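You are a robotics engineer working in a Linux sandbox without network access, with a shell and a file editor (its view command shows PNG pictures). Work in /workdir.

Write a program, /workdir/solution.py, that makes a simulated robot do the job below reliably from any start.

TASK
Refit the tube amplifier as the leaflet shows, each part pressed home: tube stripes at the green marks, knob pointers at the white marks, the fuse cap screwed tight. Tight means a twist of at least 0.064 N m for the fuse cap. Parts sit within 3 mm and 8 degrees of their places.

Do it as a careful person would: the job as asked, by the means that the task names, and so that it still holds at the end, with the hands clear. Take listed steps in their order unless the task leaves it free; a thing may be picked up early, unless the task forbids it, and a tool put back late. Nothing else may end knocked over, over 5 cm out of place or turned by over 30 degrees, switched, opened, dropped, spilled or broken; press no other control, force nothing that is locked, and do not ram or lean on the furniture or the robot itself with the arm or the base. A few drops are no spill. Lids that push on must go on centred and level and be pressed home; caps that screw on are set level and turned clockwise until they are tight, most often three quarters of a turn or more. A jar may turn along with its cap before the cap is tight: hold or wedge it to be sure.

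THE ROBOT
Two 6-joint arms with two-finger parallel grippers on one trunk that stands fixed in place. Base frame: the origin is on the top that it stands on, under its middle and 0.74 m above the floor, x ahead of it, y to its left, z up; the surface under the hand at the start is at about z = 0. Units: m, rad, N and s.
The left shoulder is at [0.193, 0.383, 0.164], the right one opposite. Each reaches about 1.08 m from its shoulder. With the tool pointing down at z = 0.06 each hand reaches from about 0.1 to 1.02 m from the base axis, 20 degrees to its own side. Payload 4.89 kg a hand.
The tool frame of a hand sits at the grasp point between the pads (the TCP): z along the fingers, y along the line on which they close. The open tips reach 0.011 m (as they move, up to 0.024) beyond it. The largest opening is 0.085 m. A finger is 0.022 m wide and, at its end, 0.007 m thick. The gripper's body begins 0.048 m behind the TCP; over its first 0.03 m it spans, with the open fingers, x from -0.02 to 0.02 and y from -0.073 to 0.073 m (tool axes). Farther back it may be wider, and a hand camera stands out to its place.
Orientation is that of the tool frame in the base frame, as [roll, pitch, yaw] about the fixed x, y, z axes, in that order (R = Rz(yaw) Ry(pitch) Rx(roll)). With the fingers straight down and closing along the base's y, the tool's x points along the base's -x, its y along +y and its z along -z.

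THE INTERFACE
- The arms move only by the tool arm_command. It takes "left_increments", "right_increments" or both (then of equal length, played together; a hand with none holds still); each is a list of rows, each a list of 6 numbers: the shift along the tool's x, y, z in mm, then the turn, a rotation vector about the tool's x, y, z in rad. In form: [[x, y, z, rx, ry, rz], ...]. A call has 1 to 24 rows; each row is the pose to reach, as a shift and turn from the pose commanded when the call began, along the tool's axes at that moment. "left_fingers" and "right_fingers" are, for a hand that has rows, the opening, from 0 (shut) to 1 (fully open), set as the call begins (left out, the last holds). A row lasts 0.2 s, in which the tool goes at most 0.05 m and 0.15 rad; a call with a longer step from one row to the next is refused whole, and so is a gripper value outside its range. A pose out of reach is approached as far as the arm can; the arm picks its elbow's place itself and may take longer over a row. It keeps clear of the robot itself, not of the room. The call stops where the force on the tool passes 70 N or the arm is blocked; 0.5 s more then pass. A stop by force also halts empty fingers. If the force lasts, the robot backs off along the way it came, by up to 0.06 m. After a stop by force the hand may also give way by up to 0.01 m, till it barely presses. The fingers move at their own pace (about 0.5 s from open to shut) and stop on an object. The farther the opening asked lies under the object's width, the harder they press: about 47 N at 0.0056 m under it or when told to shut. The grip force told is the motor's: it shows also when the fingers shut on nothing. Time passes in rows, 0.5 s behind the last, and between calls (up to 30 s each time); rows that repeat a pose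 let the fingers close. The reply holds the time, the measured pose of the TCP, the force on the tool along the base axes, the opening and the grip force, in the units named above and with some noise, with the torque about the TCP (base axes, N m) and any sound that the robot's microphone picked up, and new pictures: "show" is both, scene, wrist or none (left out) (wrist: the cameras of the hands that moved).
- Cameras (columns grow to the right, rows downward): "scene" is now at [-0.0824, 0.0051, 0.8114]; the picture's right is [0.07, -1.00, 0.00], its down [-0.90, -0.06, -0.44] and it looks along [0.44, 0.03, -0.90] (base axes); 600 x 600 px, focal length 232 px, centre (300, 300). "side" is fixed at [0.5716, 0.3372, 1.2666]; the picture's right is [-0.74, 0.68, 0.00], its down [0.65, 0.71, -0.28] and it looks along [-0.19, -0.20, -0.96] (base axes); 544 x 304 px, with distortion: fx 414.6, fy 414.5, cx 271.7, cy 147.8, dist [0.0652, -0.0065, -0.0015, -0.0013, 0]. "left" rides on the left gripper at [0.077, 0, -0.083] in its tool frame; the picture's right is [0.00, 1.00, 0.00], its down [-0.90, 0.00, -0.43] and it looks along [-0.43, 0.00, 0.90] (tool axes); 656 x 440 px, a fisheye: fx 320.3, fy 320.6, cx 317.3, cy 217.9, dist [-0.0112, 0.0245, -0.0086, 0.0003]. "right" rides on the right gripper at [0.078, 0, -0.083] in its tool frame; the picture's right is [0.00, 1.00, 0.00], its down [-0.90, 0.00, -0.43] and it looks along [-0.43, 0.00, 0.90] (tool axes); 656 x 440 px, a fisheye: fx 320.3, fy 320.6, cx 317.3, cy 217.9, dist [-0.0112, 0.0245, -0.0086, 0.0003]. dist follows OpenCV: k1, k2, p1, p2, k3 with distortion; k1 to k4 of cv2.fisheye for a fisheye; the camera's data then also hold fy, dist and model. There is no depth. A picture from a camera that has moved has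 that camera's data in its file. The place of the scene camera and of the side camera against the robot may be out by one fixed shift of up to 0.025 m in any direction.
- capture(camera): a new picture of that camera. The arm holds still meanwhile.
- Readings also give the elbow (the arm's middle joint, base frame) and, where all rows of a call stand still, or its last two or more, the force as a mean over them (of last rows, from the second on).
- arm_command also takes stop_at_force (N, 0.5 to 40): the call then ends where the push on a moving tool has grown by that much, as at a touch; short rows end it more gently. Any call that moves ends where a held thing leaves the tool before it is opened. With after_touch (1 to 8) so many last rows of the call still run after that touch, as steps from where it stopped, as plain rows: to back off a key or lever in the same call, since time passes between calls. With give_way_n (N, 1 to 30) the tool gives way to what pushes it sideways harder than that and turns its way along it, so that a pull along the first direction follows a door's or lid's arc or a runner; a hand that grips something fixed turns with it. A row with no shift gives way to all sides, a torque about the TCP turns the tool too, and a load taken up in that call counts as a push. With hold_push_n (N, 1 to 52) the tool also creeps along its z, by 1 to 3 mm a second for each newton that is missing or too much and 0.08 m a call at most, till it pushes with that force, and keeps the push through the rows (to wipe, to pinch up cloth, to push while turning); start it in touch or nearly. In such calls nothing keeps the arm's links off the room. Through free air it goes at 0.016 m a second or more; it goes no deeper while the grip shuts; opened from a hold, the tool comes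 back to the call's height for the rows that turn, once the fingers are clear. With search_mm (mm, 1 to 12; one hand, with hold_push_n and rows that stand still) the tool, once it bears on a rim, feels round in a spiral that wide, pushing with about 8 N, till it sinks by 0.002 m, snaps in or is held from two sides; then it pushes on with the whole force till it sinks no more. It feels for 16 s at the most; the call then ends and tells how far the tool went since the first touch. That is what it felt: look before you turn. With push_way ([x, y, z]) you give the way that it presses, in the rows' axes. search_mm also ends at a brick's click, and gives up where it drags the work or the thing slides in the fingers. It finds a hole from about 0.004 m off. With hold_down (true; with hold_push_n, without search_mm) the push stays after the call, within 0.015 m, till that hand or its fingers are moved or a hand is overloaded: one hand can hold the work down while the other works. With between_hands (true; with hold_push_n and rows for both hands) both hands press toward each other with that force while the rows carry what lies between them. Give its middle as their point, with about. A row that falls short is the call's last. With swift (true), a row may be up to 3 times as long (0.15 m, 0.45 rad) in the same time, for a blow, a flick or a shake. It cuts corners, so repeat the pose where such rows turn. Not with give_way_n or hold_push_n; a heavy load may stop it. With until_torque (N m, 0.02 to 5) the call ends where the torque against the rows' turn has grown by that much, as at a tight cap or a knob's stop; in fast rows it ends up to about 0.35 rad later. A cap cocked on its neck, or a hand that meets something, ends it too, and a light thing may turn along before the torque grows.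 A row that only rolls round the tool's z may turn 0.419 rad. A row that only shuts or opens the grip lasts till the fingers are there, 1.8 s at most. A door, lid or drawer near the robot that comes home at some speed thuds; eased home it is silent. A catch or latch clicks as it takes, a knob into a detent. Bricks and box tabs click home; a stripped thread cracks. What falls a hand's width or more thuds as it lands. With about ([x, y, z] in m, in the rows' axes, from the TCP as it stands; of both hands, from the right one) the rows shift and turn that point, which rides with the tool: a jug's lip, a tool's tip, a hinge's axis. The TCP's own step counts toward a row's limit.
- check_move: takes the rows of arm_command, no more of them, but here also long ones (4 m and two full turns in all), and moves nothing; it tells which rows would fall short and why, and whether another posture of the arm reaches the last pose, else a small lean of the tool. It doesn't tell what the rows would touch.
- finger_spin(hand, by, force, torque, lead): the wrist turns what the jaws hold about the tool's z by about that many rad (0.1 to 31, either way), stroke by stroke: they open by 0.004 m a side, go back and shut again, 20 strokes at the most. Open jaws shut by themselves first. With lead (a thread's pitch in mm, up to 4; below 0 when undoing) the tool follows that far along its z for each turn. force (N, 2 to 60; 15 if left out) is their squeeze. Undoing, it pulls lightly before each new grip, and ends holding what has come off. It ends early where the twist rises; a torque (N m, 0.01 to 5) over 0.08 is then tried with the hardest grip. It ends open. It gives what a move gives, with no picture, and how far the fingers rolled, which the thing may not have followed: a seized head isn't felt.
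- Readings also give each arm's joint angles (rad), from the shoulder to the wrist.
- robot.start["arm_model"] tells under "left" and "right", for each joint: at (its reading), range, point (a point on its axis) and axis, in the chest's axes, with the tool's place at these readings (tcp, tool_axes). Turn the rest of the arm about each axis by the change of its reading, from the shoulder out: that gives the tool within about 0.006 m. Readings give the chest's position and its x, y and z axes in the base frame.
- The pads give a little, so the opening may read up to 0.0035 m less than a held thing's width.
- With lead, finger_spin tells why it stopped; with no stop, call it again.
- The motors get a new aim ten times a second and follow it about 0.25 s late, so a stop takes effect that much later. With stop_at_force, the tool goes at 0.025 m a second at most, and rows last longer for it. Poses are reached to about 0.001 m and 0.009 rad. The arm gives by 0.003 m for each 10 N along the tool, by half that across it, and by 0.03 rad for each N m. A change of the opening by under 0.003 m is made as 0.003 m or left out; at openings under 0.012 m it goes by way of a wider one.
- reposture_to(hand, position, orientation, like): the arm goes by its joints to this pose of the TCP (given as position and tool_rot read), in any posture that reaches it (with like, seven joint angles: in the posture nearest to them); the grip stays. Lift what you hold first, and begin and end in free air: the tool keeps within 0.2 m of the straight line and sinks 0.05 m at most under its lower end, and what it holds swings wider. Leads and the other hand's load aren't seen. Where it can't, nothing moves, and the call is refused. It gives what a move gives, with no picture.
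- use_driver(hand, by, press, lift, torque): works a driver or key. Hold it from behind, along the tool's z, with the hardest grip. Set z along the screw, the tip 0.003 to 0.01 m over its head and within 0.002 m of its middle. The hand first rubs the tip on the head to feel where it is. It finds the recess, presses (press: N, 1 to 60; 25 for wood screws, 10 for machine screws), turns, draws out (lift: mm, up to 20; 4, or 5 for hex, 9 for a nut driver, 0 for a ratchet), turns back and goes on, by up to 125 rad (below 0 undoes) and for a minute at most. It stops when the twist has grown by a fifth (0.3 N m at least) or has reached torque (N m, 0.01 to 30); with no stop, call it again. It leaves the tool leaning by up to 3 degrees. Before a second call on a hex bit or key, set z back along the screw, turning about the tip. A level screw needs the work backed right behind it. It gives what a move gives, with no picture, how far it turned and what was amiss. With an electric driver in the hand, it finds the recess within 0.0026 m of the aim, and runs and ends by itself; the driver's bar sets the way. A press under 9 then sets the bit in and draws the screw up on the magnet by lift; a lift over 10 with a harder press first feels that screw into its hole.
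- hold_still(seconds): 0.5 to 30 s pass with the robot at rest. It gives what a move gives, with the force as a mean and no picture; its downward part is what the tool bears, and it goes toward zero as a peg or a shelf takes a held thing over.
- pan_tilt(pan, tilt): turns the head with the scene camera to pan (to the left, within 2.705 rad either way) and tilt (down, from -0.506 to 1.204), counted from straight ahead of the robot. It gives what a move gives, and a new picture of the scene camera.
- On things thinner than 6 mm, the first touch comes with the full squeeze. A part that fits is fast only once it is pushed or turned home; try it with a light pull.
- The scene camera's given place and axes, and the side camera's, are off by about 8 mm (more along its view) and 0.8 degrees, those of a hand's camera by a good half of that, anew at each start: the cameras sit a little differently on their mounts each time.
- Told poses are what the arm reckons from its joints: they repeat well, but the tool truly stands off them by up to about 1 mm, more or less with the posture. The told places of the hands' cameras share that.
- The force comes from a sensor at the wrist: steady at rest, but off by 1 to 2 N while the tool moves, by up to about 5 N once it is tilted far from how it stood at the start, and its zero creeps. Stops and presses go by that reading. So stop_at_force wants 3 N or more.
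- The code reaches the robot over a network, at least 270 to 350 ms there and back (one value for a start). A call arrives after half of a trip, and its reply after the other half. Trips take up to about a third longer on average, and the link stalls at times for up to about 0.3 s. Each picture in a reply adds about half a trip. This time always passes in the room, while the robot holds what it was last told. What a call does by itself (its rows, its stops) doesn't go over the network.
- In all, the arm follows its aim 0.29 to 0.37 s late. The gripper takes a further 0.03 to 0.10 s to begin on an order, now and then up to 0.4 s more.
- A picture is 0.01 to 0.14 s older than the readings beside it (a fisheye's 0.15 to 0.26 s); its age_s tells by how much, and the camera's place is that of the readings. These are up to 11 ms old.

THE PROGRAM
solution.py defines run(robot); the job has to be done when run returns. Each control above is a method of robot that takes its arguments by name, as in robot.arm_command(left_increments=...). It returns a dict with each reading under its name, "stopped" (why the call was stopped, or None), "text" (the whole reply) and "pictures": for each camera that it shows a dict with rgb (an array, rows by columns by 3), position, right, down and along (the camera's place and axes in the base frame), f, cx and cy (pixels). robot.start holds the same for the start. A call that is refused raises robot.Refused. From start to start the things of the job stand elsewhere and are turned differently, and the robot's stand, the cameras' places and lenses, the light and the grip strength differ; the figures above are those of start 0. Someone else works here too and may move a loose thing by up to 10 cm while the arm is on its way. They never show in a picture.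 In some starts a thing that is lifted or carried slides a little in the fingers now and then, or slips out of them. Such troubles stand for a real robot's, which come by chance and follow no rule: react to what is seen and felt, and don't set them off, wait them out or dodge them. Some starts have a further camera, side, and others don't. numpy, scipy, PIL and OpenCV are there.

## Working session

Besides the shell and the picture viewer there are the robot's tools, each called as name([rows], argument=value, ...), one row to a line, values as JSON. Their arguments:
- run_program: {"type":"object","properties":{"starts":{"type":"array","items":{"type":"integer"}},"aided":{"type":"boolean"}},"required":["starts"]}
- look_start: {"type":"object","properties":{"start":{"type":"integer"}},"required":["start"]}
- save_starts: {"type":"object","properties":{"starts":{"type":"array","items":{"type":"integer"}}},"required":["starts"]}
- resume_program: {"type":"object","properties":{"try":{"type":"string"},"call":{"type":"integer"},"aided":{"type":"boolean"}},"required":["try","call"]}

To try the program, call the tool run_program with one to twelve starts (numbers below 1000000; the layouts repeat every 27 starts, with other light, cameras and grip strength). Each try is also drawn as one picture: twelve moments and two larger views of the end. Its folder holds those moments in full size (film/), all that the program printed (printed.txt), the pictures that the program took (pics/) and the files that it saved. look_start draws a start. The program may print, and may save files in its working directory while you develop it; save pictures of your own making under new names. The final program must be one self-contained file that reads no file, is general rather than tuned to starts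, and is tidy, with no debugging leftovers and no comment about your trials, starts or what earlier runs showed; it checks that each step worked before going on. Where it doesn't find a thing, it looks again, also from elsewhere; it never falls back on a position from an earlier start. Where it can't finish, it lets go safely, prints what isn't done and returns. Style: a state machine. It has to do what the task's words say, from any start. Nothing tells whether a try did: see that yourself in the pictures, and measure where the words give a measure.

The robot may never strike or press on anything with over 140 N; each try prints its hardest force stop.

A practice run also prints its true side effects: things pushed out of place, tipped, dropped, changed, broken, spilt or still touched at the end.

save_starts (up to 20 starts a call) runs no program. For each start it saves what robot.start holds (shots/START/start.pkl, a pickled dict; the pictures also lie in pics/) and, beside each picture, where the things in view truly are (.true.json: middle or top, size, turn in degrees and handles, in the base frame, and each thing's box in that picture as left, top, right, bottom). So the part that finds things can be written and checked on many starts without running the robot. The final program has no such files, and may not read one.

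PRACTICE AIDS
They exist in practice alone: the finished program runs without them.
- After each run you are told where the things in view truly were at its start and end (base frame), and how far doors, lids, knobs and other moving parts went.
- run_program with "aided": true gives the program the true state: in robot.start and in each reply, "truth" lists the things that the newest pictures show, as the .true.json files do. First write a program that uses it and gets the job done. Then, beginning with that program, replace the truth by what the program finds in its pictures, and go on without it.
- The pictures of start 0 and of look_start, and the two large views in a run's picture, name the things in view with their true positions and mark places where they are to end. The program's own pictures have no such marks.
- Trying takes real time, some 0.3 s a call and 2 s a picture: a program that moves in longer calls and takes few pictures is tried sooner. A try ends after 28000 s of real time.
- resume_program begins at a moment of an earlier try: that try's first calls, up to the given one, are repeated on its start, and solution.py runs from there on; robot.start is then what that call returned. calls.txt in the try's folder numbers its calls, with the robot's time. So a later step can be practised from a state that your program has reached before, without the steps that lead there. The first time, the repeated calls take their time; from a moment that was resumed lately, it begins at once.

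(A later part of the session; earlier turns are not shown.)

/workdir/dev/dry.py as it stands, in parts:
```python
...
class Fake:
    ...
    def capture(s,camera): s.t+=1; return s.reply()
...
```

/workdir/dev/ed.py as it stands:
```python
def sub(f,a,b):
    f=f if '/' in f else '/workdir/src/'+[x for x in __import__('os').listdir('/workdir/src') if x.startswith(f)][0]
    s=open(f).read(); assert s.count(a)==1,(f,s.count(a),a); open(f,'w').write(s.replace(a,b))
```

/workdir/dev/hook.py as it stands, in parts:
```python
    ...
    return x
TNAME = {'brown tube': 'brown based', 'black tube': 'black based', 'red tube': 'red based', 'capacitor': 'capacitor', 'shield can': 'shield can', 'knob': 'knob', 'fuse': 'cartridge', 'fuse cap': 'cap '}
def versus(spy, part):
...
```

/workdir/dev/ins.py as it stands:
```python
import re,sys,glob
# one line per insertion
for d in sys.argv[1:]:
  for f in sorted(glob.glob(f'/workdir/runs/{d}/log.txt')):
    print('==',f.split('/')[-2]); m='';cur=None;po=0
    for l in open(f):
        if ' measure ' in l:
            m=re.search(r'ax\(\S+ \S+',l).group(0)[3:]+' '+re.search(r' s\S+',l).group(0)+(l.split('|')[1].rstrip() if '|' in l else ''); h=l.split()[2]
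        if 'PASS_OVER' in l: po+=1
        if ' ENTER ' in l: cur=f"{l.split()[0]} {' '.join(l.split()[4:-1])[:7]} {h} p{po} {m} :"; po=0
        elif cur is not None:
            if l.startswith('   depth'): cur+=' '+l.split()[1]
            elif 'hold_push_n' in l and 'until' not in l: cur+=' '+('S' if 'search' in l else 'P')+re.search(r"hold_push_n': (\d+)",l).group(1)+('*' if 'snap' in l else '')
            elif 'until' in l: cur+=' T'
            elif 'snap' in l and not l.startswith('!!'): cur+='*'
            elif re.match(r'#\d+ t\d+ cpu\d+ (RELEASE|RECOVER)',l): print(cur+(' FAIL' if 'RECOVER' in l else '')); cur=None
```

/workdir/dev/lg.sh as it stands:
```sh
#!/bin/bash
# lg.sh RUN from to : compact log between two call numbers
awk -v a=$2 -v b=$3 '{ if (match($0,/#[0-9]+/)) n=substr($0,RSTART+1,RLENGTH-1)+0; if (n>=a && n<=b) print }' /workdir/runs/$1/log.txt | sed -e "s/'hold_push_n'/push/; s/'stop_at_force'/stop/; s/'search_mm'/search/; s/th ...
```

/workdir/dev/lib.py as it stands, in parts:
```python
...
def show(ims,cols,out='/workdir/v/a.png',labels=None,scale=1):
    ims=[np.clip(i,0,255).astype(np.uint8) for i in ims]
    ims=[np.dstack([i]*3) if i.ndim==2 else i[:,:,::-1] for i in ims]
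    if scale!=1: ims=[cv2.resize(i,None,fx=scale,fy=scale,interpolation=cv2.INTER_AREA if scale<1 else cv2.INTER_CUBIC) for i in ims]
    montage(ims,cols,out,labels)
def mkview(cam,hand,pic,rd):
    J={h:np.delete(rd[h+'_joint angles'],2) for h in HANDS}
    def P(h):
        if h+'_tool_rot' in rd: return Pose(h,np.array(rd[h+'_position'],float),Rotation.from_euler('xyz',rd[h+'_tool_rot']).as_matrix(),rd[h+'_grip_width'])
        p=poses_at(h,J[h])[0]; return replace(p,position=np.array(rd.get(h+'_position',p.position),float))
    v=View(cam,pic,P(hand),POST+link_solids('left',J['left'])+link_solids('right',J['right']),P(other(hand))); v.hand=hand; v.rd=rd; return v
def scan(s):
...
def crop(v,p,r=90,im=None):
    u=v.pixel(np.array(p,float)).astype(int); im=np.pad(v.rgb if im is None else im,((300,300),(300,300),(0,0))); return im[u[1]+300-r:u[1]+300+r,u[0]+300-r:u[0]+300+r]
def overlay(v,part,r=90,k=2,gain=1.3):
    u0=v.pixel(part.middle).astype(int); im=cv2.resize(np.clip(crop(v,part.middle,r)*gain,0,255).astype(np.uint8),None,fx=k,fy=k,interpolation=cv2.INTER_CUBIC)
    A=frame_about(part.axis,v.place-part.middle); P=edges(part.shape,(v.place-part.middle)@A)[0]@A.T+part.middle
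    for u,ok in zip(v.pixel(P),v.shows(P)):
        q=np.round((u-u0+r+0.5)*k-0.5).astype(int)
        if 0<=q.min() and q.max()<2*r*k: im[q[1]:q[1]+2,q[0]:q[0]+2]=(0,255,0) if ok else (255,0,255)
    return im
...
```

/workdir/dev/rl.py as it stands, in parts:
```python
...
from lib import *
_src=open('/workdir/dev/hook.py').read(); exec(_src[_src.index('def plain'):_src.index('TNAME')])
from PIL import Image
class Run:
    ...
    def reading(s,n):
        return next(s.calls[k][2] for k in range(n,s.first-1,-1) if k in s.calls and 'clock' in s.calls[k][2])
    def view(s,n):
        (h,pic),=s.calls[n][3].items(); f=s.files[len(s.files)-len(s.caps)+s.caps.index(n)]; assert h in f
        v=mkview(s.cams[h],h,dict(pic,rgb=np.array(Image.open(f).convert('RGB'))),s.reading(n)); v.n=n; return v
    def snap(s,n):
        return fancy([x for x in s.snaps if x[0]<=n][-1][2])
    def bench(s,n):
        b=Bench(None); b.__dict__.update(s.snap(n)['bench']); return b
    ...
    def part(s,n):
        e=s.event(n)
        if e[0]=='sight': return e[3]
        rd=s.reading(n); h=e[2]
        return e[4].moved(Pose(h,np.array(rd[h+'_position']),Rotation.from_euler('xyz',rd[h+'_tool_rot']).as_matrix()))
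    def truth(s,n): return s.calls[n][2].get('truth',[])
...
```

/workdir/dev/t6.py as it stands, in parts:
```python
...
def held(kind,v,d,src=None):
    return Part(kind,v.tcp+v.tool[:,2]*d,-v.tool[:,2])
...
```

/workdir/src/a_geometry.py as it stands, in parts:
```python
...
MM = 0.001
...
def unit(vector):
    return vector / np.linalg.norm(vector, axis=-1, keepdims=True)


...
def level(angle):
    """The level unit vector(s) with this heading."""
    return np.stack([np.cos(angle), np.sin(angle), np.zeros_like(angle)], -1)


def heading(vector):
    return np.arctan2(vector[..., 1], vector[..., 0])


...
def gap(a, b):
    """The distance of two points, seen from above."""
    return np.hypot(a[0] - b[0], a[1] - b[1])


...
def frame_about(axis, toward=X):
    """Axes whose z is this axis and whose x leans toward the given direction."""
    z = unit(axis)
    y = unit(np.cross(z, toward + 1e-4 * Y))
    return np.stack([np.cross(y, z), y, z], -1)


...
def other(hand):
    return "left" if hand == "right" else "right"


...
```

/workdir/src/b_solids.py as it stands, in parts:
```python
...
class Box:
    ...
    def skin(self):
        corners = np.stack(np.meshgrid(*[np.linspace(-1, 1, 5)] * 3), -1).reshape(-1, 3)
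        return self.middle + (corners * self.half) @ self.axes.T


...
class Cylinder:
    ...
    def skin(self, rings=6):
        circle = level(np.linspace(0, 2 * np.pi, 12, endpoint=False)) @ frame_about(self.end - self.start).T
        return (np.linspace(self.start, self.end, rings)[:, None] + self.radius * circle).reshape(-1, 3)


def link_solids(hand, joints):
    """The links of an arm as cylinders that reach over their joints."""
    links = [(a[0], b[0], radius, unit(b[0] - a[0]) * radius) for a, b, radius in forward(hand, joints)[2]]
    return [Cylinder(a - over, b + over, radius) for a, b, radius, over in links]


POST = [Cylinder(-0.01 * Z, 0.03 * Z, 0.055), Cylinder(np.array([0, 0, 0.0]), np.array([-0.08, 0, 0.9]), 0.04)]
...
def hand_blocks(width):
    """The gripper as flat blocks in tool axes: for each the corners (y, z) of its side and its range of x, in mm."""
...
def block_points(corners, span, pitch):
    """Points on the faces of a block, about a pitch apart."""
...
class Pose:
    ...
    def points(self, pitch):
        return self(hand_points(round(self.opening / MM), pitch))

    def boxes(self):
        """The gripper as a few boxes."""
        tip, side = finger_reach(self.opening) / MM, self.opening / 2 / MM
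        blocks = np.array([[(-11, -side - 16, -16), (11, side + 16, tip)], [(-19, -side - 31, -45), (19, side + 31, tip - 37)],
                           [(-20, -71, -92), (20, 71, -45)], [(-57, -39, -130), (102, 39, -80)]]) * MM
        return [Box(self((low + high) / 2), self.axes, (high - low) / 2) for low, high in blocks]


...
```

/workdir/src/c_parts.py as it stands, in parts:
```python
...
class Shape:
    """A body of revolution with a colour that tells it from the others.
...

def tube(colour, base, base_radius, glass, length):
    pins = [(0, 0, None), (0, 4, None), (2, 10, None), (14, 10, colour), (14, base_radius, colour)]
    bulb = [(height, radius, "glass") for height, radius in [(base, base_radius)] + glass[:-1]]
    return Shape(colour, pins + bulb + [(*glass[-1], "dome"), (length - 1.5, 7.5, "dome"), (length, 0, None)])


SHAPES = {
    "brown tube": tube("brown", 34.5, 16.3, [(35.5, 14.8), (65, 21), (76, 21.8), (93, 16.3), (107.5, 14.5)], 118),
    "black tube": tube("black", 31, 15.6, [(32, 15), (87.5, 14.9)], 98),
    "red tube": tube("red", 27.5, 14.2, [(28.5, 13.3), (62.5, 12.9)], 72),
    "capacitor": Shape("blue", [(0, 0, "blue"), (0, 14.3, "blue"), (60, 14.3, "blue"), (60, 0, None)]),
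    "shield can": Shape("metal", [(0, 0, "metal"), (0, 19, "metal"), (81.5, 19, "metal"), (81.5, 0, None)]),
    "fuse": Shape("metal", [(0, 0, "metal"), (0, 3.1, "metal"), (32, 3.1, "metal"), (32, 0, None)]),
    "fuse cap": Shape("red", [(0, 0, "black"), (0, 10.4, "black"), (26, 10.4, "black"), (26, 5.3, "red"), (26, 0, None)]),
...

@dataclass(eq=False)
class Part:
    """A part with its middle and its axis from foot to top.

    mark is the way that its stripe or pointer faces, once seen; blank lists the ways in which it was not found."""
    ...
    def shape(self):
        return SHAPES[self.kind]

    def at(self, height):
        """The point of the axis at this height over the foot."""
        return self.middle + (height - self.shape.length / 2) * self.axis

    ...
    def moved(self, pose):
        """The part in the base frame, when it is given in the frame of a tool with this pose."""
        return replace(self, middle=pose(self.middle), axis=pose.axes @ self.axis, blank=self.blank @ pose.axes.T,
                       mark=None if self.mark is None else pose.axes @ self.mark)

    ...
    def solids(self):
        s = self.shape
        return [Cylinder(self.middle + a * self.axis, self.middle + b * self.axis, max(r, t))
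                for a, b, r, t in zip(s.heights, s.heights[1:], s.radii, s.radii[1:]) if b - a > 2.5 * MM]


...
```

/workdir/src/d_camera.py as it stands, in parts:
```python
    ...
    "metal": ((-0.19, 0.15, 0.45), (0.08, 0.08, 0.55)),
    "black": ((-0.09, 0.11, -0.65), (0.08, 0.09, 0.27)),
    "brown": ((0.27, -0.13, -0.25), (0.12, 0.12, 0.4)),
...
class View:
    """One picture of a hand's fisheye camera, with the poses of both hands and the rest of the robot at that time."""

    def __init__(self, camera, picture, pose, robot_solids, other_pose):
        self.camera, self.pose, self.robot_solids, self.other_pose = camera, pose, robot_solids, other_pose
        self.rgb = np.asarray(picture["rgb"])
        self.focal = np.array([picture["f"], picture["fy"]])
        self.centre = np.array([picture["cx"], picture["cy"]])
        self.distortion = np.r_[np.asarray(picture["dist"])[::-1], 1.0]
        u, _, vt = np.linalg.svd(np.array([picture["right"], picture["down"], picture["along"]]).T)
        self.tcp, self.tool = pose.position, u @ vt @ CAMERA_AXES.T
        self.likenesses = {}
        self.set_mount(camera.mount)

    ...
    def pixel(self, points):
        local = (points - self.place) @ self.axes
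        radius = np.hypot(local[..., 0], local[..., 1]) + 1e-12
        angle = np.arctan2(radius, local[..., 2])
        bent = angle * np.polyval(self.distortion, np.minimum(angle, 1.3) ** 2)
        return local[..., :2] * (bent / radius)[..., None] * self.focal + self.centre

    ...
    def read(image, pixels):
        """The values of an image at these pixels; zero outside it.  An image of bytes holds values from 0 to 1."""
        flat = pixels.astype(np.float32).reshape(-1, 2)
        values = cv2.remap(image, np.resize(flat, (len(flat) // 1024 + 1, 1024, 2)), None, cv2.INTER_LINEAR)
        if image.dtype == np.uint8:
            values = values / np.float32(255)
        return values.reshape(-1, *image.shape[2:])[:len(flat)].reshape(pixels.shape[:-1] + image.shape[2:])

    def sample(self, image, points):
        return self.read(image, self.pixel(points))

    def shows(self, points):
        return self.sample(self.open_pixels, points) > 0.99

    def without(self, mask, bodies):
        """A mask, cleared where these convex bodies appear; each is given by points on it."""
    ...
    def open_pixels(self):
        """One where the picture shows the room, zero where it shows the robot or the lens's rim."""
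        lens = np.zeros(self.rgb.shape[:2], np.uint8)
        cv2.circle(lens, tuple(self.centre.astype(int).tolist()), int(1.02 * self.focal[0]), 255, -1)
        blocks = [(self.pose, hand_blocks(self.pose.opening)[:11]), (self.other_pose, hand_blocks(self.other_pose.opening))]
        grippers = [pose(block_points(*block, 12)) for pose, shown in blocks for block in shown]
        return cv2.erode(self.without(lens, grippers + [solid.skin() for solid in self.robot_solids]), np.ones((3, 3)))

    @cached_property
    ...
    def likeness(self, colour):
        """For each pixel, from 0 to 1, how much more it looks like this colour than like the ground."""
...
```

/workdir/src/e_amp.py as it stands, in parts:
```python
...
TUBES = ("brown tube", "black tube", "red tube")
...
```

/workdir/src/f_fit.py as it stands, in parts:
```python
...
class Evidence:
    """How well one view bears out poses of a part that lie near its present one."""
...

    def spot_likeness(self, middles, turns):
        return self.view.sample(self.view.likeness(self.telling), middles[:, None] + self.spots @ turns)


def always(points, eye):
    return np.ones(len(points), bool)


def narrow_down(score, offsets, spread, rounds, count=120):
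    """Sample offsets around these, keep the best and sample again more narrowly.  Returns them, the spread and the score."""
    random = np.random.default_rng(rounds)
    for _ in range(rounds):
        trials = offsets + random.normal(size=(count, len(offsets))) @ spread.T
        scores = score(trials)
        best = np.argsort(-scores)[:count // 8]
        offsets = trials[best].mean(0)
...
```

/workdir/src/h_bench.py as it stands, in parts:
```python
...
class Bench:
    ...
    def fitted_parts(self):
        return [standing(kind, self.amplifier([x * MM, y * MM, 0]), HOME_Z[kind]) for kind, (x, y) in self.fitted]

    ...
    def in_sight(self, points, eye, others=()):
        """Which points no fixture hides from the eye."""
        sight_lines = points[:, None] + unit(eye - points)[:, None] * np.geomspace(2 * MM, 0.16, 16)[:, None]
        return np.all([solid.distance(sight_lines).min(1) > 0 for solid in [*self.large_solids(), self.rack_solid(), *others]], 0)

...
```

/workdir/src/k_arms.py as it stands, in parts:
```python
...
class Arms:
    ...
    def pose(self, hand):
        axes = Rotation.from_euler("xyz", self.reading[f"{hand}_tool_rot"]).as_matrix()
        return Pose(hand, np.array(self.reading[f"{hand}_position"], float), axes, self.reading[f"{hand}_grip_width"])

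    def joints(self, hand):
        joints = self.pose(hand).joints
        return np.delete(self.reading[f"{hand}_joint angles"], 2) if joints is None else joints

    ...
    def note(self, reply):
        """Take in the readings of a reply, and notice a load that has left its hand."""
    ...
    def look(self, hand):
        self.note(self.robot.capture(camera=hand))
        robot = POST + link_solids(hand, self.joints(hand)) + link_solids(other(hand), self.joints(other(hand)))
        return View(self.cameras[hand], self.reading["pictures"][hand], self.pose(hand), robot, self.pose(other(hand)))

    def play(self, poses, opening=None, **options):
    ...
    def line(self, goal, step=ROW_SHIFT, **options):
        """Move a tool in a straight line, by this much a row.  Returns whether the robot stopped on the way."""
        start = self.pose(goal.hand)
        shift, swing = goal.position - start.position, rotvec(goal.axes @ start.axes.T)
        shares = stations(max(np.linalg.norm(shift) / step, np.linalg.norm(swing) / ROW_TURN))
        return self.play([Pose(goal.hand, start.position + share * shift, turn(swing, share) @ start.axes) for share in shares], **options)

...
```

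View /workdir/v/a.png

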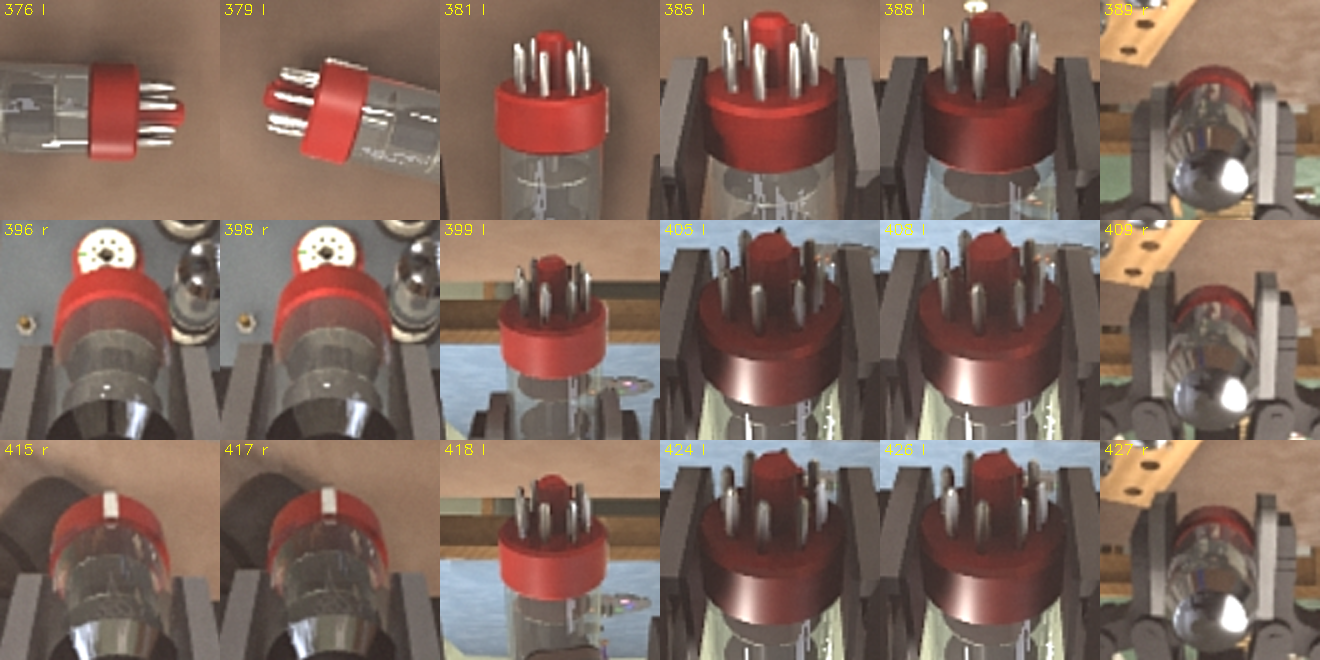

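```bash
cd /workdir
cat > /tmp/e.py <<'EOF'
import sys; sys.path.insert(0,'/workdir/dev')
from ed import sub
sub('d','''    """One picture of a hand's fisheye camera, with the poses of both hands and the rest of the robot at that time."""

    def __init__(self, camera, picture, pose, robot_solids, other_pose):
        self.camera, self.pose, self.robot_solids, self.other_pose = camera, pose, robot_solids, other_pose
''','''    """One picture of a hand's fisheye camera, with the TCP and the convex bodies of the robot that may hide things."""

    def __init__(self, camera, picture, tcp, robot_bodies):
        self.camera, self.robot_bodies = camera, robot_bodies
''')
sub('d','self.tcp, self.tool = pose.position, u @','self.tcp, self.tool = tcp, u @')
sub('d','''        blocks = [(self.pose, hand_blocks(self.pose.opening)[:11]), (self.other_pose, hand_blocks(self.other_pose.opening))]
        grippers = [pose(block_points(*block, 12)) for pose, shown in blocks for block in shown]
        return cv2.erode(self.without(lens, grippers + [solid.skin() for solid in self.robot_solids]), np.ones((3, 3)))
''','''        return cv2.erode(self.without(lens, self.robot_bodies), np.ones((3, 3)))
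''')
sub('b','''    def boxes(self):''','''    def bodies(self):
        """Points on each block of the gripper: ten of the fingers, the palm, and those behind it."""
        return [self(block_points(*block, 12)) for block in hand_blocks(self.opening)]

    def boxes(self):''')
sub('k','''        self.note(self.robot.capture(camera=hand))
        robot = POST + link_solids(hand, self.joints(hand)) + link_solids(other(hand), self.joints(other(hand)))
        return View(self.cameras[hand], self.reading["pictures"][hand], self.pose(hand), robot, self.pose(other(hand)))
''','''        """Take a picture.  Only the palm can hide a load; any part of the robot can hide what is on the table."""
        self.note(self.robot.capture(camera=hand))
        *fingers, palm = self.pose(hand).bodies()[:11]
        links = POST + link_solids(hand, self.joints(hand)) + link_solids(other(hand), self.joints(other(hand)))
        rest = fingers + self.pose(other(hand)).bodies() + [link.skin() for link in links]
        return View(self.cameras[hand], self.reading["pictures"][hand], self.pose(hand).position,
                    [palm] if any(self.load.values()) else [palm] + rest)
''')
sub('/workdir/dev/lib.py',"def mkview(cam,hand,pic,rd):","def mkview(cam,hand,pic,rd,held=False):")
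sub('/workdir/dev/lib.py',"    v=View(cam,pic,P(hand),POST+link_solids('left',J['left'])+link_solids('right',J['right']),P(other(hand))); v.hand=hand; v.rd=rd; return v",
"    B=P(hand).bodies()[:11]; B=B[10:] if held else B+P(other(hand)).bodies()+[x.skin() for x in POST+link_solids('left',J['left'])+link_solids('right',J['right'])]\n    v=View(cam,pic,P(hand).position,B); v.hand=hand; v.rd=rd; v.pose=P(hand); return v")
sub('/workdir/dev/rl.py',"s.reading(n)); v.n=n","s.reading(n),any(e[0]=='measure' and n in e[1] for e in s.events)); v.n=n")
EOF
python /tmp/e.py; grep -n "view\.pose\|\.other_pose\|robot_solids" src/*.py; cd dev; cat > tmp.py <<'EOF'
from rl import *
# seated parts: edge strength over (height, radius), summed over later views
def acc(run,kinds):
    R=Run(run); out={k:[] for k in kinds}
    for n in R.caps:
        if n<60: continue
        b=R.bench(n); P=b.fitted_parts(); v=None
        for p in P:
            if p.kind not in kinds or (p.kind=='red tube' and any(q.kind=='shield can' for q in P)): continue
            if v is None: v=R.view(n); v=mkview(v.camera,v.hand,dict(R.calls[n][3][v.hand],rgb=v.rgb),v.rd); L=R.snap(n)['load']; extra=sum([L[h].moved(v.pose).solids() for h in L if L[h] and h==v.hand],[])
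            d=np.linalg.norm(v.place-p.at(p.shape.length))
            if d<0.26 and v.shows(np.array([p.middle,p.at(p.shape.length)])).all(): out[p.kind].append((v,p,b,extra,d))
    return out
if __name__=='__main__':
  ims=[];L=[]
  for run in ('018_start1','018_start5'):
    D=acc(run,['brown tube','black tube','red tube','capacitor','shield can','knob','fuse cap'])
    for k,W in D.items():
        if not W: continue
        print(run,k,len(W))
        W=sorted(W,key=lambda w:-gap(w[0].place,w[1].middle)/w[4]**2)[:1]
        for v,p,b,e,d in W: ims.append(overlay(v,p,r=int(17/d*(1.3 if 'tube' in k or 'can' in k else 0.7)),k=4,gain=1.2)); L.append(f'{k} {d:.2f}')
  show([cv2.resize(i,(420,420),interpolation=cv2.INTER_AREA) for i in ims[:8]],4,labels=L[:8])
EOF
python tmp.py
```

```text
018_start1 brown tube 43
018_start1 black tube 129
018_start1 red tube 17
018_start1 capacitor 42
018_start1 shield can 39
018_start1 knob 17
018_start1 fuse cap 9
018_start5 brown tube 47
018_start5 black tube 149
018_start5 red tube 19
018_start5 capacitor 19
018_start5 shield can 49
```

View /workdir/v/a.png

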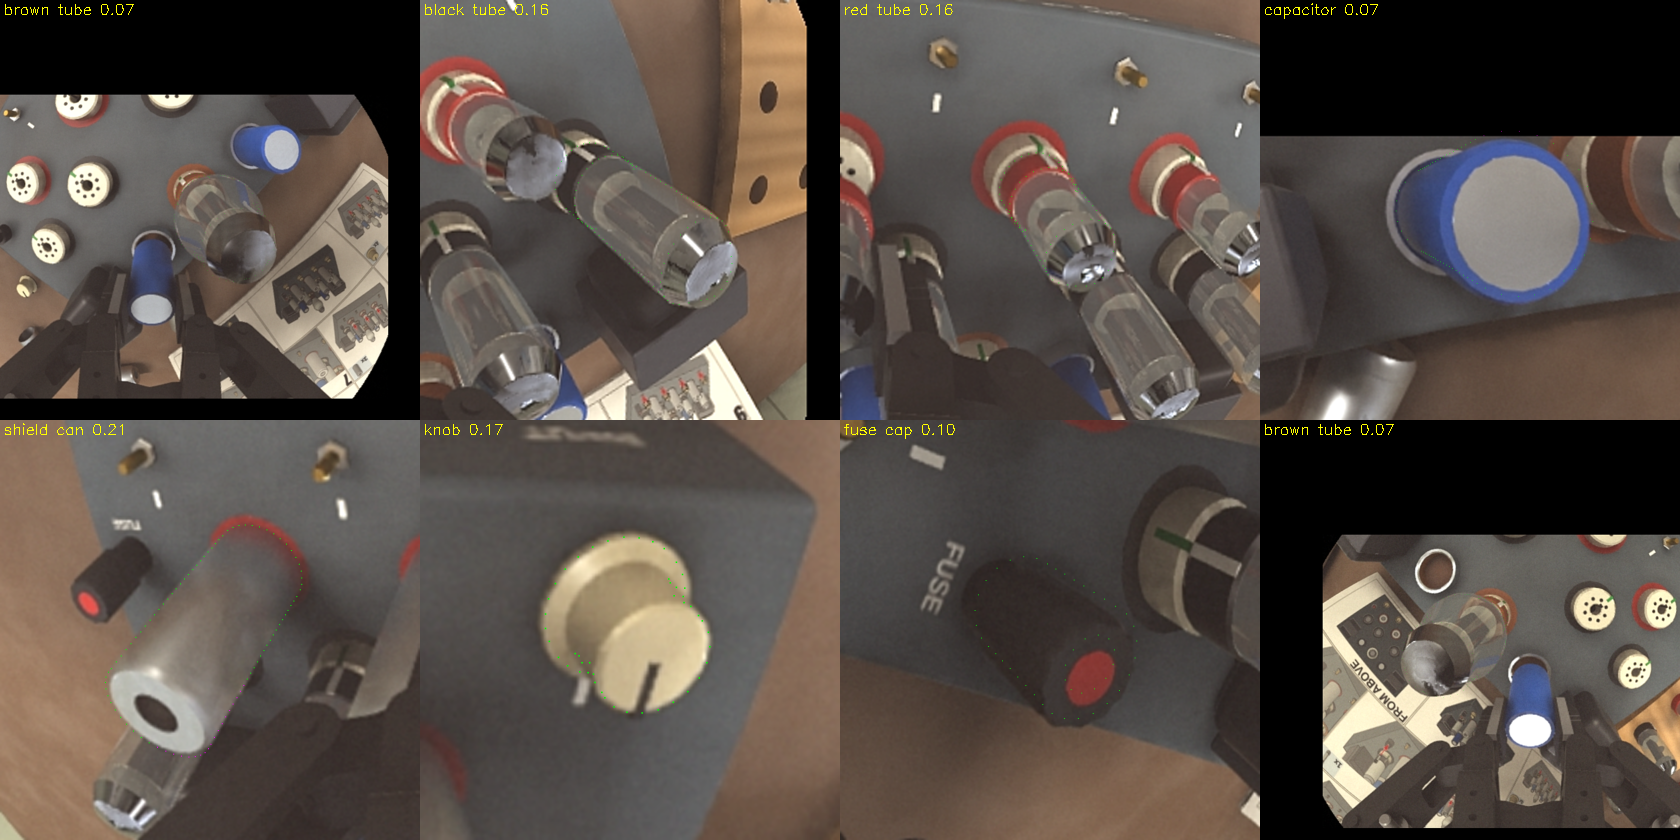

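```bash
cd /workdir && cat > /tmp/e.py <<'EOF'
import sys; sys.path.insert(0,'/workdir/dev')
from ed import sub
sub('f','''    def spot_likeness(self, middles, turns):
        return self.view.sample(self.view.likeness(self.telling), middles[:, None] + self.spots @ turns)
''','''    def spot_likeness(self, middles, turns):
        return self.view.sample(self.view.likeness(self.telling), middles[:, None] + self.spots @ turns)

    def nearest_edges(self, points):
        """Where the picture's steepest slopes lie next to the edges at these points, and from 0 to 1 how clear they are."""
        pixels, steps = self.view.pixel(points), np.arange(-4.5, 4.6, 0.5)
        lines = pixels[:, None] + steps[:, None] * self.ways[:, None]
        colours = np.mean([self.view.read(self.view.rgb, lines + side * self.ways[:, None, ::-1] * (1, -1)) for side in (-1, 0, 1)], 0)
        slopes = np.linalg.norm(colours[:, 3:] - colours[:, :-3], axis=-1) / (colours.mean((1, 2))[:, None] + 0.1)
        steps = steps[3:] - 0.75
        best = np.clip((slopes * np.exp(-steps ** 2 / 8)).argmax(1), 1, len(steps) - 2)
        before, top, after = (slopes[np.arange(len(best)), best + k] for k in (-1, 0, 1))
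        found = steps[best] + np.clip(0.25 * (before - after) / np.minimum(before - 2 * top + after, -1e-6), -0.5, 0.5)
        return pixels + found[:, None] * self.ways, top ** 2 / (top ** 2 + 0.2 ** 2)
''')
sub('c','''def tube(colour, base, base_radius, glass, length):
    pins = [(0, 0, None), (0, 4, None), (2, 10, None), (14, 10, colour), (14, base_radius, colour)]
    bulb = [(height, radius, "glass") for height, radius in [(base, base_radius)] + glass[:-1]]
    return Shape(colour, pins + bulb + [(*glass[-1], "dome"), (length - 1.5, 7.5, "dome"), (length, 0, None)])
''','''def tube(colour, base, glass, dome):
    pins = [(0, 0, None), (0, 4, None), (2, 10, None), (14, 10, colour), (14, base[1], colour)]
    return Shape(colour, pins + [(*corner, "glass") for corner in [base] + glass] + [(*corner, "dome") for corner in dome] + [(dome[-1][0], 0, None)])
''')
s=open('/workdir/src/c_parts.py').read(); a=s.index('    "brown tube": tube('); b=s.index('    "fuse": Shape')
s=s[:a]+'''    "brown tube": tube("brown", (34.5, 16.3), [(35.5, 14.8), (65, 21), (76, 21.8), (93, 16.3)], [(107.5, 14.5), (114, 11), (118, 5)]),
    "black tube": tube("black", (31, 15.6), [(32, 15)], [(87, 14.9), (94, 11.5), (98, 5)]),
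    "red tube": tube("red", (27.5, 14.2), [(28.5, 13.3)], [(62.5, 12.9), (68.5, 10), (72, 4.5)]),
    "capacitor": Shape("blue", [(0, 0, "blue"), (0, 13.8, "blue"), (0.7, 14.4, "blue"), (59, 14.4, "blue"), (59.7, 13.8, "blue"), (60, 12.3, None), (60, 0, None)]),
    "shield can": Shape("metal", [(0, 0, None), (0, 18.2, "metal"), (0, 19, "metal"), (78, 19, "metal"), (81.5, 17, "lid"), (81.5, 8, None), (81.5, 0, None)]),
'''+s[b:]; open('/workdir/src/c_parts.py','w').write(s)
sub('d','''    "black": (''','''    "lid": ((-0.19, 0.15, 0.45), (0.08, 0.08, 0.7)),
    "black": (''')
EOF
python /tmp/e.py; cd dev; cat > t24.py <<'EOF'
from rl import *
import scipy.sparse as sp
# calibrate the outlines on seated, lying and held parts
TN={'brown tube':'brown based','black tube':'black based','red tube':'red based','capacitor':'capacitor','shield can':'shield can','knob':'knob','fuse':'cartridge','fuse cap':'cap '}
def gather(kind,runs):
    O=[]; rnd=np.random.default_rng(0)
    for run in runs:
        R=Run(run); seated=[]; held=[]
        for n in R.caps:
            if n<55: continue
            b=R.bench(n); P=b.fitted_parts(); rd=R.reading(n); h=list(R.calls[n][3])[0]; place=np.array(R.calls[n][3][h]['position'])
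            for p in P:
                if p.kind!=kind or kind=='fuse' or (kind=='red tube' and any(q.kind=='shield can' for q in P)): continue
                if 0.09<np.linalg.norm(place-p.at(p.shape.length))<0.22: seated.append((n,p,b,P))
        rnd.shuffle(seated)
        for n,p,b,P in seated[:14]:
            v=R.view(n); v=mkview(v.camera,v.hand,dict(R.calls[n][3][v.hand],rgb=v.rgb),v.rd); L=R.snap(n)['load']
            o=sum([q.solids() for q in P if q is not p],[])+sum([L[h].moved(v.pose).solids() for h in L if L[h] and h==v.hand],[])
            O.append(('seat',v,p,lambda a,e,b=b,o=o:b.in_sight(a,e,o),np.array([.5,.5,0.1 if kind not in('fuse cap','capacitor') else 1,12,12])*MM))
        for e in R.events:
            n=e[1][-1]; p=R.part(n)
            if p.kind!=kind or (e[0]=='sight' and not e[4]): continue
            T=[t for t in R.truth(n) if TN[kind] in t['name']+' ' and np.linalg.norm(t['centre']-p.middle)<0.005]
            if not T: continue
            t=T[0]; tilt=np.degrees(np.arccos(p.axis[2]))
            if kind in('capacitor','shield can') and (abs(t['tilt']-90)<5 or abs(t['tilt']-tilt)>8): continue
            if t['tilt']<10:
                if t['tilt']>1: continue
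                ax=Z
            else: ax=level(heading(p.axis))*np.sin(np.radians(t['tilt']))+Z*np.cos(np.radians(t['tilt']))
            q=replace(p,middle=np.array(t['centre']),axis=ax); held.append((e,q,t))
        rnd.shuffle(held)
        for e,q,t in held[:14]:
            for n in e[1]: O.append((e[0],R.view(n),q,always if e[0]=='measure' else R.bench(n).in_sight,np.array([.6,.6,.6,12,12])*MM))
    return O
def calib(kind,O,rounds=4):
    sh=SHAPES[kind]; K=len(sh.radii); out=[[h+sh.length/2,r] for h,r in zip(sh.heights,sh.radii)]; out=np.array(out); cols=sh.colours+[None]; L0=sh.length; first=out.copy()
    offs=np.zeros((len(O),5))
    for it in range(rounds):
        sh=Shape(sh.telling,[(h/MM,r/MM,c) for (h,r),c in zip(out,cols)]); SHAPES[kind]=sh
        rows=[];rhs=[];W=[]
        for i,(tag,v,p0,sight,sig) in enumerate(O):
            F=frame_about(p0.axis); mid0=p0.middle+(sh.length-L0)/2*p0.axis*(tag=='seat')
            p=replace(p0,middle=mid0+F@offs[i,:3],axis=unit(p0.axis+F[:,:2]@offs[i,3:]))
            try: e=Evidence(v,p,sight)
            except ValueError: continue
            if len(e.points)<10: continue
            P=p.middle+e.points; tg,w=e.nearest_edges(P); u=v.pixel(P); d=((tg-u)*e.ways).sum(1)
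            G=np.stack([((v.pixel(P+1e-5*a)-u)*e.ways).sum(1)/1e-5 for a in np.eye(3)],1)
            h=e.points@p.axis; rad=e.points-h[:,None]*p.axis; r=np.linalg.norm(rad,axis=1); gh=G@p.axis; gr=(G*unit(rad)).sum(1)
            C=np.c_[sh.heights,sh.radii]; q=np.c_[h,r]; seg=np.diff(C,axis=0); f=np.clip(((q[:,None]-C[:-1])*seg).sum(-1)/((seg**2).sum(-1)+1e-18),0,1)
            k=np.linalg.norm(q[:,None]-C[:-1]-f[...,None]*seg,axis=-1).argmin(1); f=f[np.arange(len(k)),k]
            J=np.zeros((len(k),2*K+5*len(O))); a=np.arange(len(k))
            for kk,ff in ((k,1-f),(k+1,f)): J[a,2*kk]+=gh*ff; J[a,2*kk+1]+=gr*ff
            if tag!='seat': J[:,2*K-2]-=gh/2
            J[:,2*K+5*i:2*K+5*i+3]=G@F; J[:,2*K+5*i+3:2*K+5*i+5]=(G@F[:,:2])*h[:,None]-gh[:,None]*(rad@F[:,:2])
            ww=np.sqrt(w/(1+(d/0.6)**2))/1.0; rows.append(J*ww[:,None]); rhs.append(d*ww); W.append((w*np.abs(d)).sum()/w.sum())
        N=2*K+5*len(O); sg=np.r_[np.full(2*K,1.0*MM),np.concatenate([o[4] for o in O])]; cur=np.r_[(out-first).ravel(),offs.ravel()]
        sg[0:4:2]=1e-6; sg[1]=1e-6; sg[2*K-1]=1e-6
        if kind in TUBES: sg[:8]=1e-6; sg[8]=1e-6
        tie=np.zeros((K-1,N))
        for k in range(K-1):
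            if first[k,0]==first[k+1,0]: tie[k,2*k]=1e6; tie[k,2*k+2]=-1e6
        A=np.vstack(rows+[np.diag(1/sg),tie]); y=np.r_[np.concatenate(rhs),-cur/sg,np.zeros(K-1)]
        x=np.linalg.solve(A.T@A,A.T@y); out=out+x[:2*K].reshape(K,2); offs+=x[2*K:].reshape(-1,5)
        out[:,0]=np.maximum.accumulate(out[:,0])
    print(kind,len(O),f'res {np.mean(W):.2f}',' '.join(f'({h/MM:.1f},{r/MM:.1f})' for h,r in out))
    for tag in ('seat','sight','measure'):
        m=[i for i,o in enumerate(O) if o[0]==tag]
        if m: print('   ',tag,len(m),'mean',(offs[m].mean(0)*1000).round(1),'sd',(offs[m].std(0)*1000).round(1))
def one(kind): calib(kind,gather(kind,sys.argv[1].split(',')),6)
if __name__=='__main__':
    from multiprocessing import Pool
    Pool(2).map(one,sys.argv[2:] or list(SHAPES),1)
EOF
time python t24.py 018_start1,018_start5,018_start0,018_start7
```

```text
/workdir/dev/t24.py:25: RuntimeWarning: invalid value encountered in arccos
  t=T[0]; tilt=np.degrees(np.arccos(p.axis[2]))

real	0m18.936s
user	0m33.365s
sys	0m0.556s
```

```bash
cd /workdir/dev; python -u -W ignore t24.py 018_start1,018_start5,018_start0,018_start7
```

```text
black tube 64 res 0.74 (0.0,0.0) (0.0,4.0) (2.0,10.0) (14.0,10.0) (14.0,15.6) (29.6,15.3) (32.4,15.5) (87.9,14.7) (94.8,11.2) (97.3,4.9) (97.3,-0.0)
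    seat 28 mean [ 0.2 -0.1  0.  -0.9  1.5] sd [0.2 0.2 0.  3.4 2.8]
    sight 10 mean [-0.   0.1 -0.2  0.6  1.1] sd [0.4 0.3 0.3 5.5 4.4]
    measure 26 mean [-0.1 -0.   0.1 -4.2  0. ] sd [0.3 0.3 0.3 5.9 5.8]
brown tube 100 res 0.91 (0.0,0.0) (0.0,4.0) (2.0,10.0) (14.0,10.0) (14.0,16.7) (33.9,16.2) (35.3,15.3) (66.8,20.7) (76.8,22.0) (94.8,15.7) (107.9,13.5) (115.0,10.3) (116.6,5.2) (116.6,0.0)
    seat 56 mean [0.1 0.  0.  1.5 0.4] sd [0.2 0.3 0.  3.4 3.8]
    sight 10 mean [ 0.1  0.2 -0.1 -2.7  1.7] sd [0.4 0.4 0.3 3.5 3.8]
    measure 34 mean [ 0.1  0.1  0.1 -4.  -0.5] sd [0.3 0.2 0.3 7.  5.2]
red tube 62 res 0.83 (0.0,0.0) (0.0,4.0) (2.0,10.0) (14.0,10.0) (14.0,14.3) (27.4,14.3) (28.7,13.9) (63.6,12.6) (69.5,10.0) (71.3,4.4) (71.3,-0.0)
    seat 28 mean [0.1 0.1 0.  2.  1.9] sd [0.2 0.3 0.  4.  3.4]
    sight 6 mean [ 0.2 -0.1 -0.1 -1.7  0.4] sd [0.4 0.3 0.1 2.2 3. ]
    measure 28 mean [ 0.1  0.1  0.  -2.6 -1.8] sd [0.4 0.4 0.2 6.  3.6]
capacitor 75 res 0.99 (0.0,0.0) (0.0,13.0) (3.0,15.0) (58.9,14.2) (59.1,13.7) (60.9,11.6) (60.9,-0.0)
    seat 53 mean [ 0.2 -0.   0.1  1.3 -0.7] sd [0.3 0.2 0.4 4.5 4.5]
    measure 22 mean [ 0.1 -0.1  0.1  1.4 -1. ] sd [0.4 0.4 0.4 4.1 3.2]
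fuse 3 res 0.90 (0.0,0.0) (0.0,2.6) (32.0,2.7) (32.0,-0.0)
    sight 2 mean [0.  0.1 0.  0.1 1.5] sd [0.  0.2 0.  0.1 1.2]
    measure 1 mean [ 0.6  0.1  0.4 -0.6  5.4] sd [0. 0. 0. 0. 0.]
shield can 41 res 0.48 (0.0,0.0) (0.0,18.2) (0.0,19.1) (74.9,19.1) (81.6,17.0) (81.6,7.8) (81.6,0.0)
    seat 28 mean [ 0.1  0.  -0.  -0.6  0.3] sd [0.2 0.2 0.  1.2 1.5]
    measure 13 mean [ 0.2 -0.3  0.4  1.  -0.9] sd [0.3 0.5 0.3 3.9 4. ]
fuse cap 13 res 0.95 (-0.0,0.0) (-0.0,10.7) (26.6,10.4) (26.6,5.0) (26.6,0.0)
    seat 13 mean [ 0.  -0.1  0.1 -0.1 -0.1] sd [0.2 0.2 0.3 1.4 1.1]
knob 26 res 0.63 (-0.0,0.0) (0.0,13.9) (2.1,15.0) (3.8,11.2) (18.5,10.7) (18.5,-0.0)
    seat 12 mean [ 0.  -0.1  0.  -1.2  0.2] sd [0.1 0.4 0.  0.9 1.9]
    sight 9 mean [ 0.2 -0.1  0.  -1.3  1.4] sd [0.4 0.3 0.1 1.5 1.9]
    measure 5 mean [ 0.2  0.   0.1  0.4 -0.4] sd [0.2 0.3 0.2 0.8 0.8]
```

```bash
cd /workdir && cat > /tmp/e.py <<'EOF'
import sys; sys.path.insert(0,'/workdir/dev')
from ed import sub
s=open('/workdir/src/c_parts.py').read(); a=s.index('    "brown tube": tube('); b=s.index('}\n\n\n@dataclass(eq')
s=s[:a]+'''    "brown tube": tube("brown", (34, 16.4), [(35.3, 15.2), (66, 20.8), (76.5, 21.9), (94, 15.9)], [(107.9, 13.6), (115, 10.3), (117, 5)]),
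    "black tube": tube("black", (30.5, 15.5), [(32, 15.1)], [(87.9, 14.7), (94.8, 11.2), (97.3, 5)]),
    "red tube": tube("red", (27.4, 14.3), [(28.6, 13.5)], [(63.6, 12.7), (69.4, 9.9), (71.3, 4.5)]),
    "capacitor": Shape("blue", [(0, 0, "blue"), (0, 13.4, "blue"), (1, 14.4, "blue"), (59, 14.4, "blue"), (60, 13.4, "blue"), (60.4, 11.8, None), (60.4, 0, None)]),
    "shield can": Shape("metal", [(0, 0, None), (0, 18.2, "metal"), (0, 19, "metal"), (76, 19, "metal"), (81.6, 17, "lid"), (81.6, 7.8, None), (81.6, 0, None)]),
    "fuse": Shape("metal", [(0, 0, "metal"), (0, 3.0, "metal"), (32, 3.0, "metal"), (32, 0, None)]),
    "fuse cap": Shape("red", [(0, 0, "black"), (0, 10.4, "black"), (26.3, 10.4, "black"), (26.3, 5, "red"), (26.3, 0, None)]),
    "knob": Shape("cream", [(0, 0, "cream"), (0, 14.1, "cream"), (2, 14.1, "cream"), (3.5, 11.2, "cream"), (18.6, 10.7, "cream"), (18.6, 0, None)]),
'''+s[b:]; open('/workdir/src/c_parts.py','w').write(s)
EOF
python /tmp/e.py; cd dev; cat > tmp.py <<'EOF'
from rl import *
def draw(v,p,r=110,k=4):
    u0=v.pixel(p.middle).astype(int); im=cv2.resize(np.clip(crop(v,p.middle,r)*1.2,0,255).astype(np.uint8),None,fx=k,fy=k,interpolation=cv2.INTER_CUBIC)
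    e=Evidence(v,p,always); P=p.middle+e.points; tg,w=e.nearest_edges(P); u=v.pixel(P)
    f=lambda x:tuple(np.round((x-u0+r+0.5)*k-0.5).astype(int).tolist())
    for a,b,c in zip(u,tg,w):
        cv2.line(im,f(a),f(b),(0,255,0) if c>0.5 else (255,0,255),1); cv2.circle(im,f(a),1,(255,255,0),-1)
    return im
if __name__=='__main__':
  ims=[];L=[]
  for run,n in (('018_start0',117),('018_start1',345),('018_start1',627),('018_start0',160)):
    R=Run(run); v=R.view(n); p=R.part(n); t=min(R.truth(n),key=lambda t:np.linalg.norm(t['centre']-p.middle)); p=replace(p,middle=np.array(t['centre']))
    ims.append(draw(v,p)[40:840,220:660]); L.append(f"{n} {t['tilt']}")
  show(ims,4,labels=L)
EOF
cp tmp.py t25.py; python t25.py
```

```text
(no output)
```

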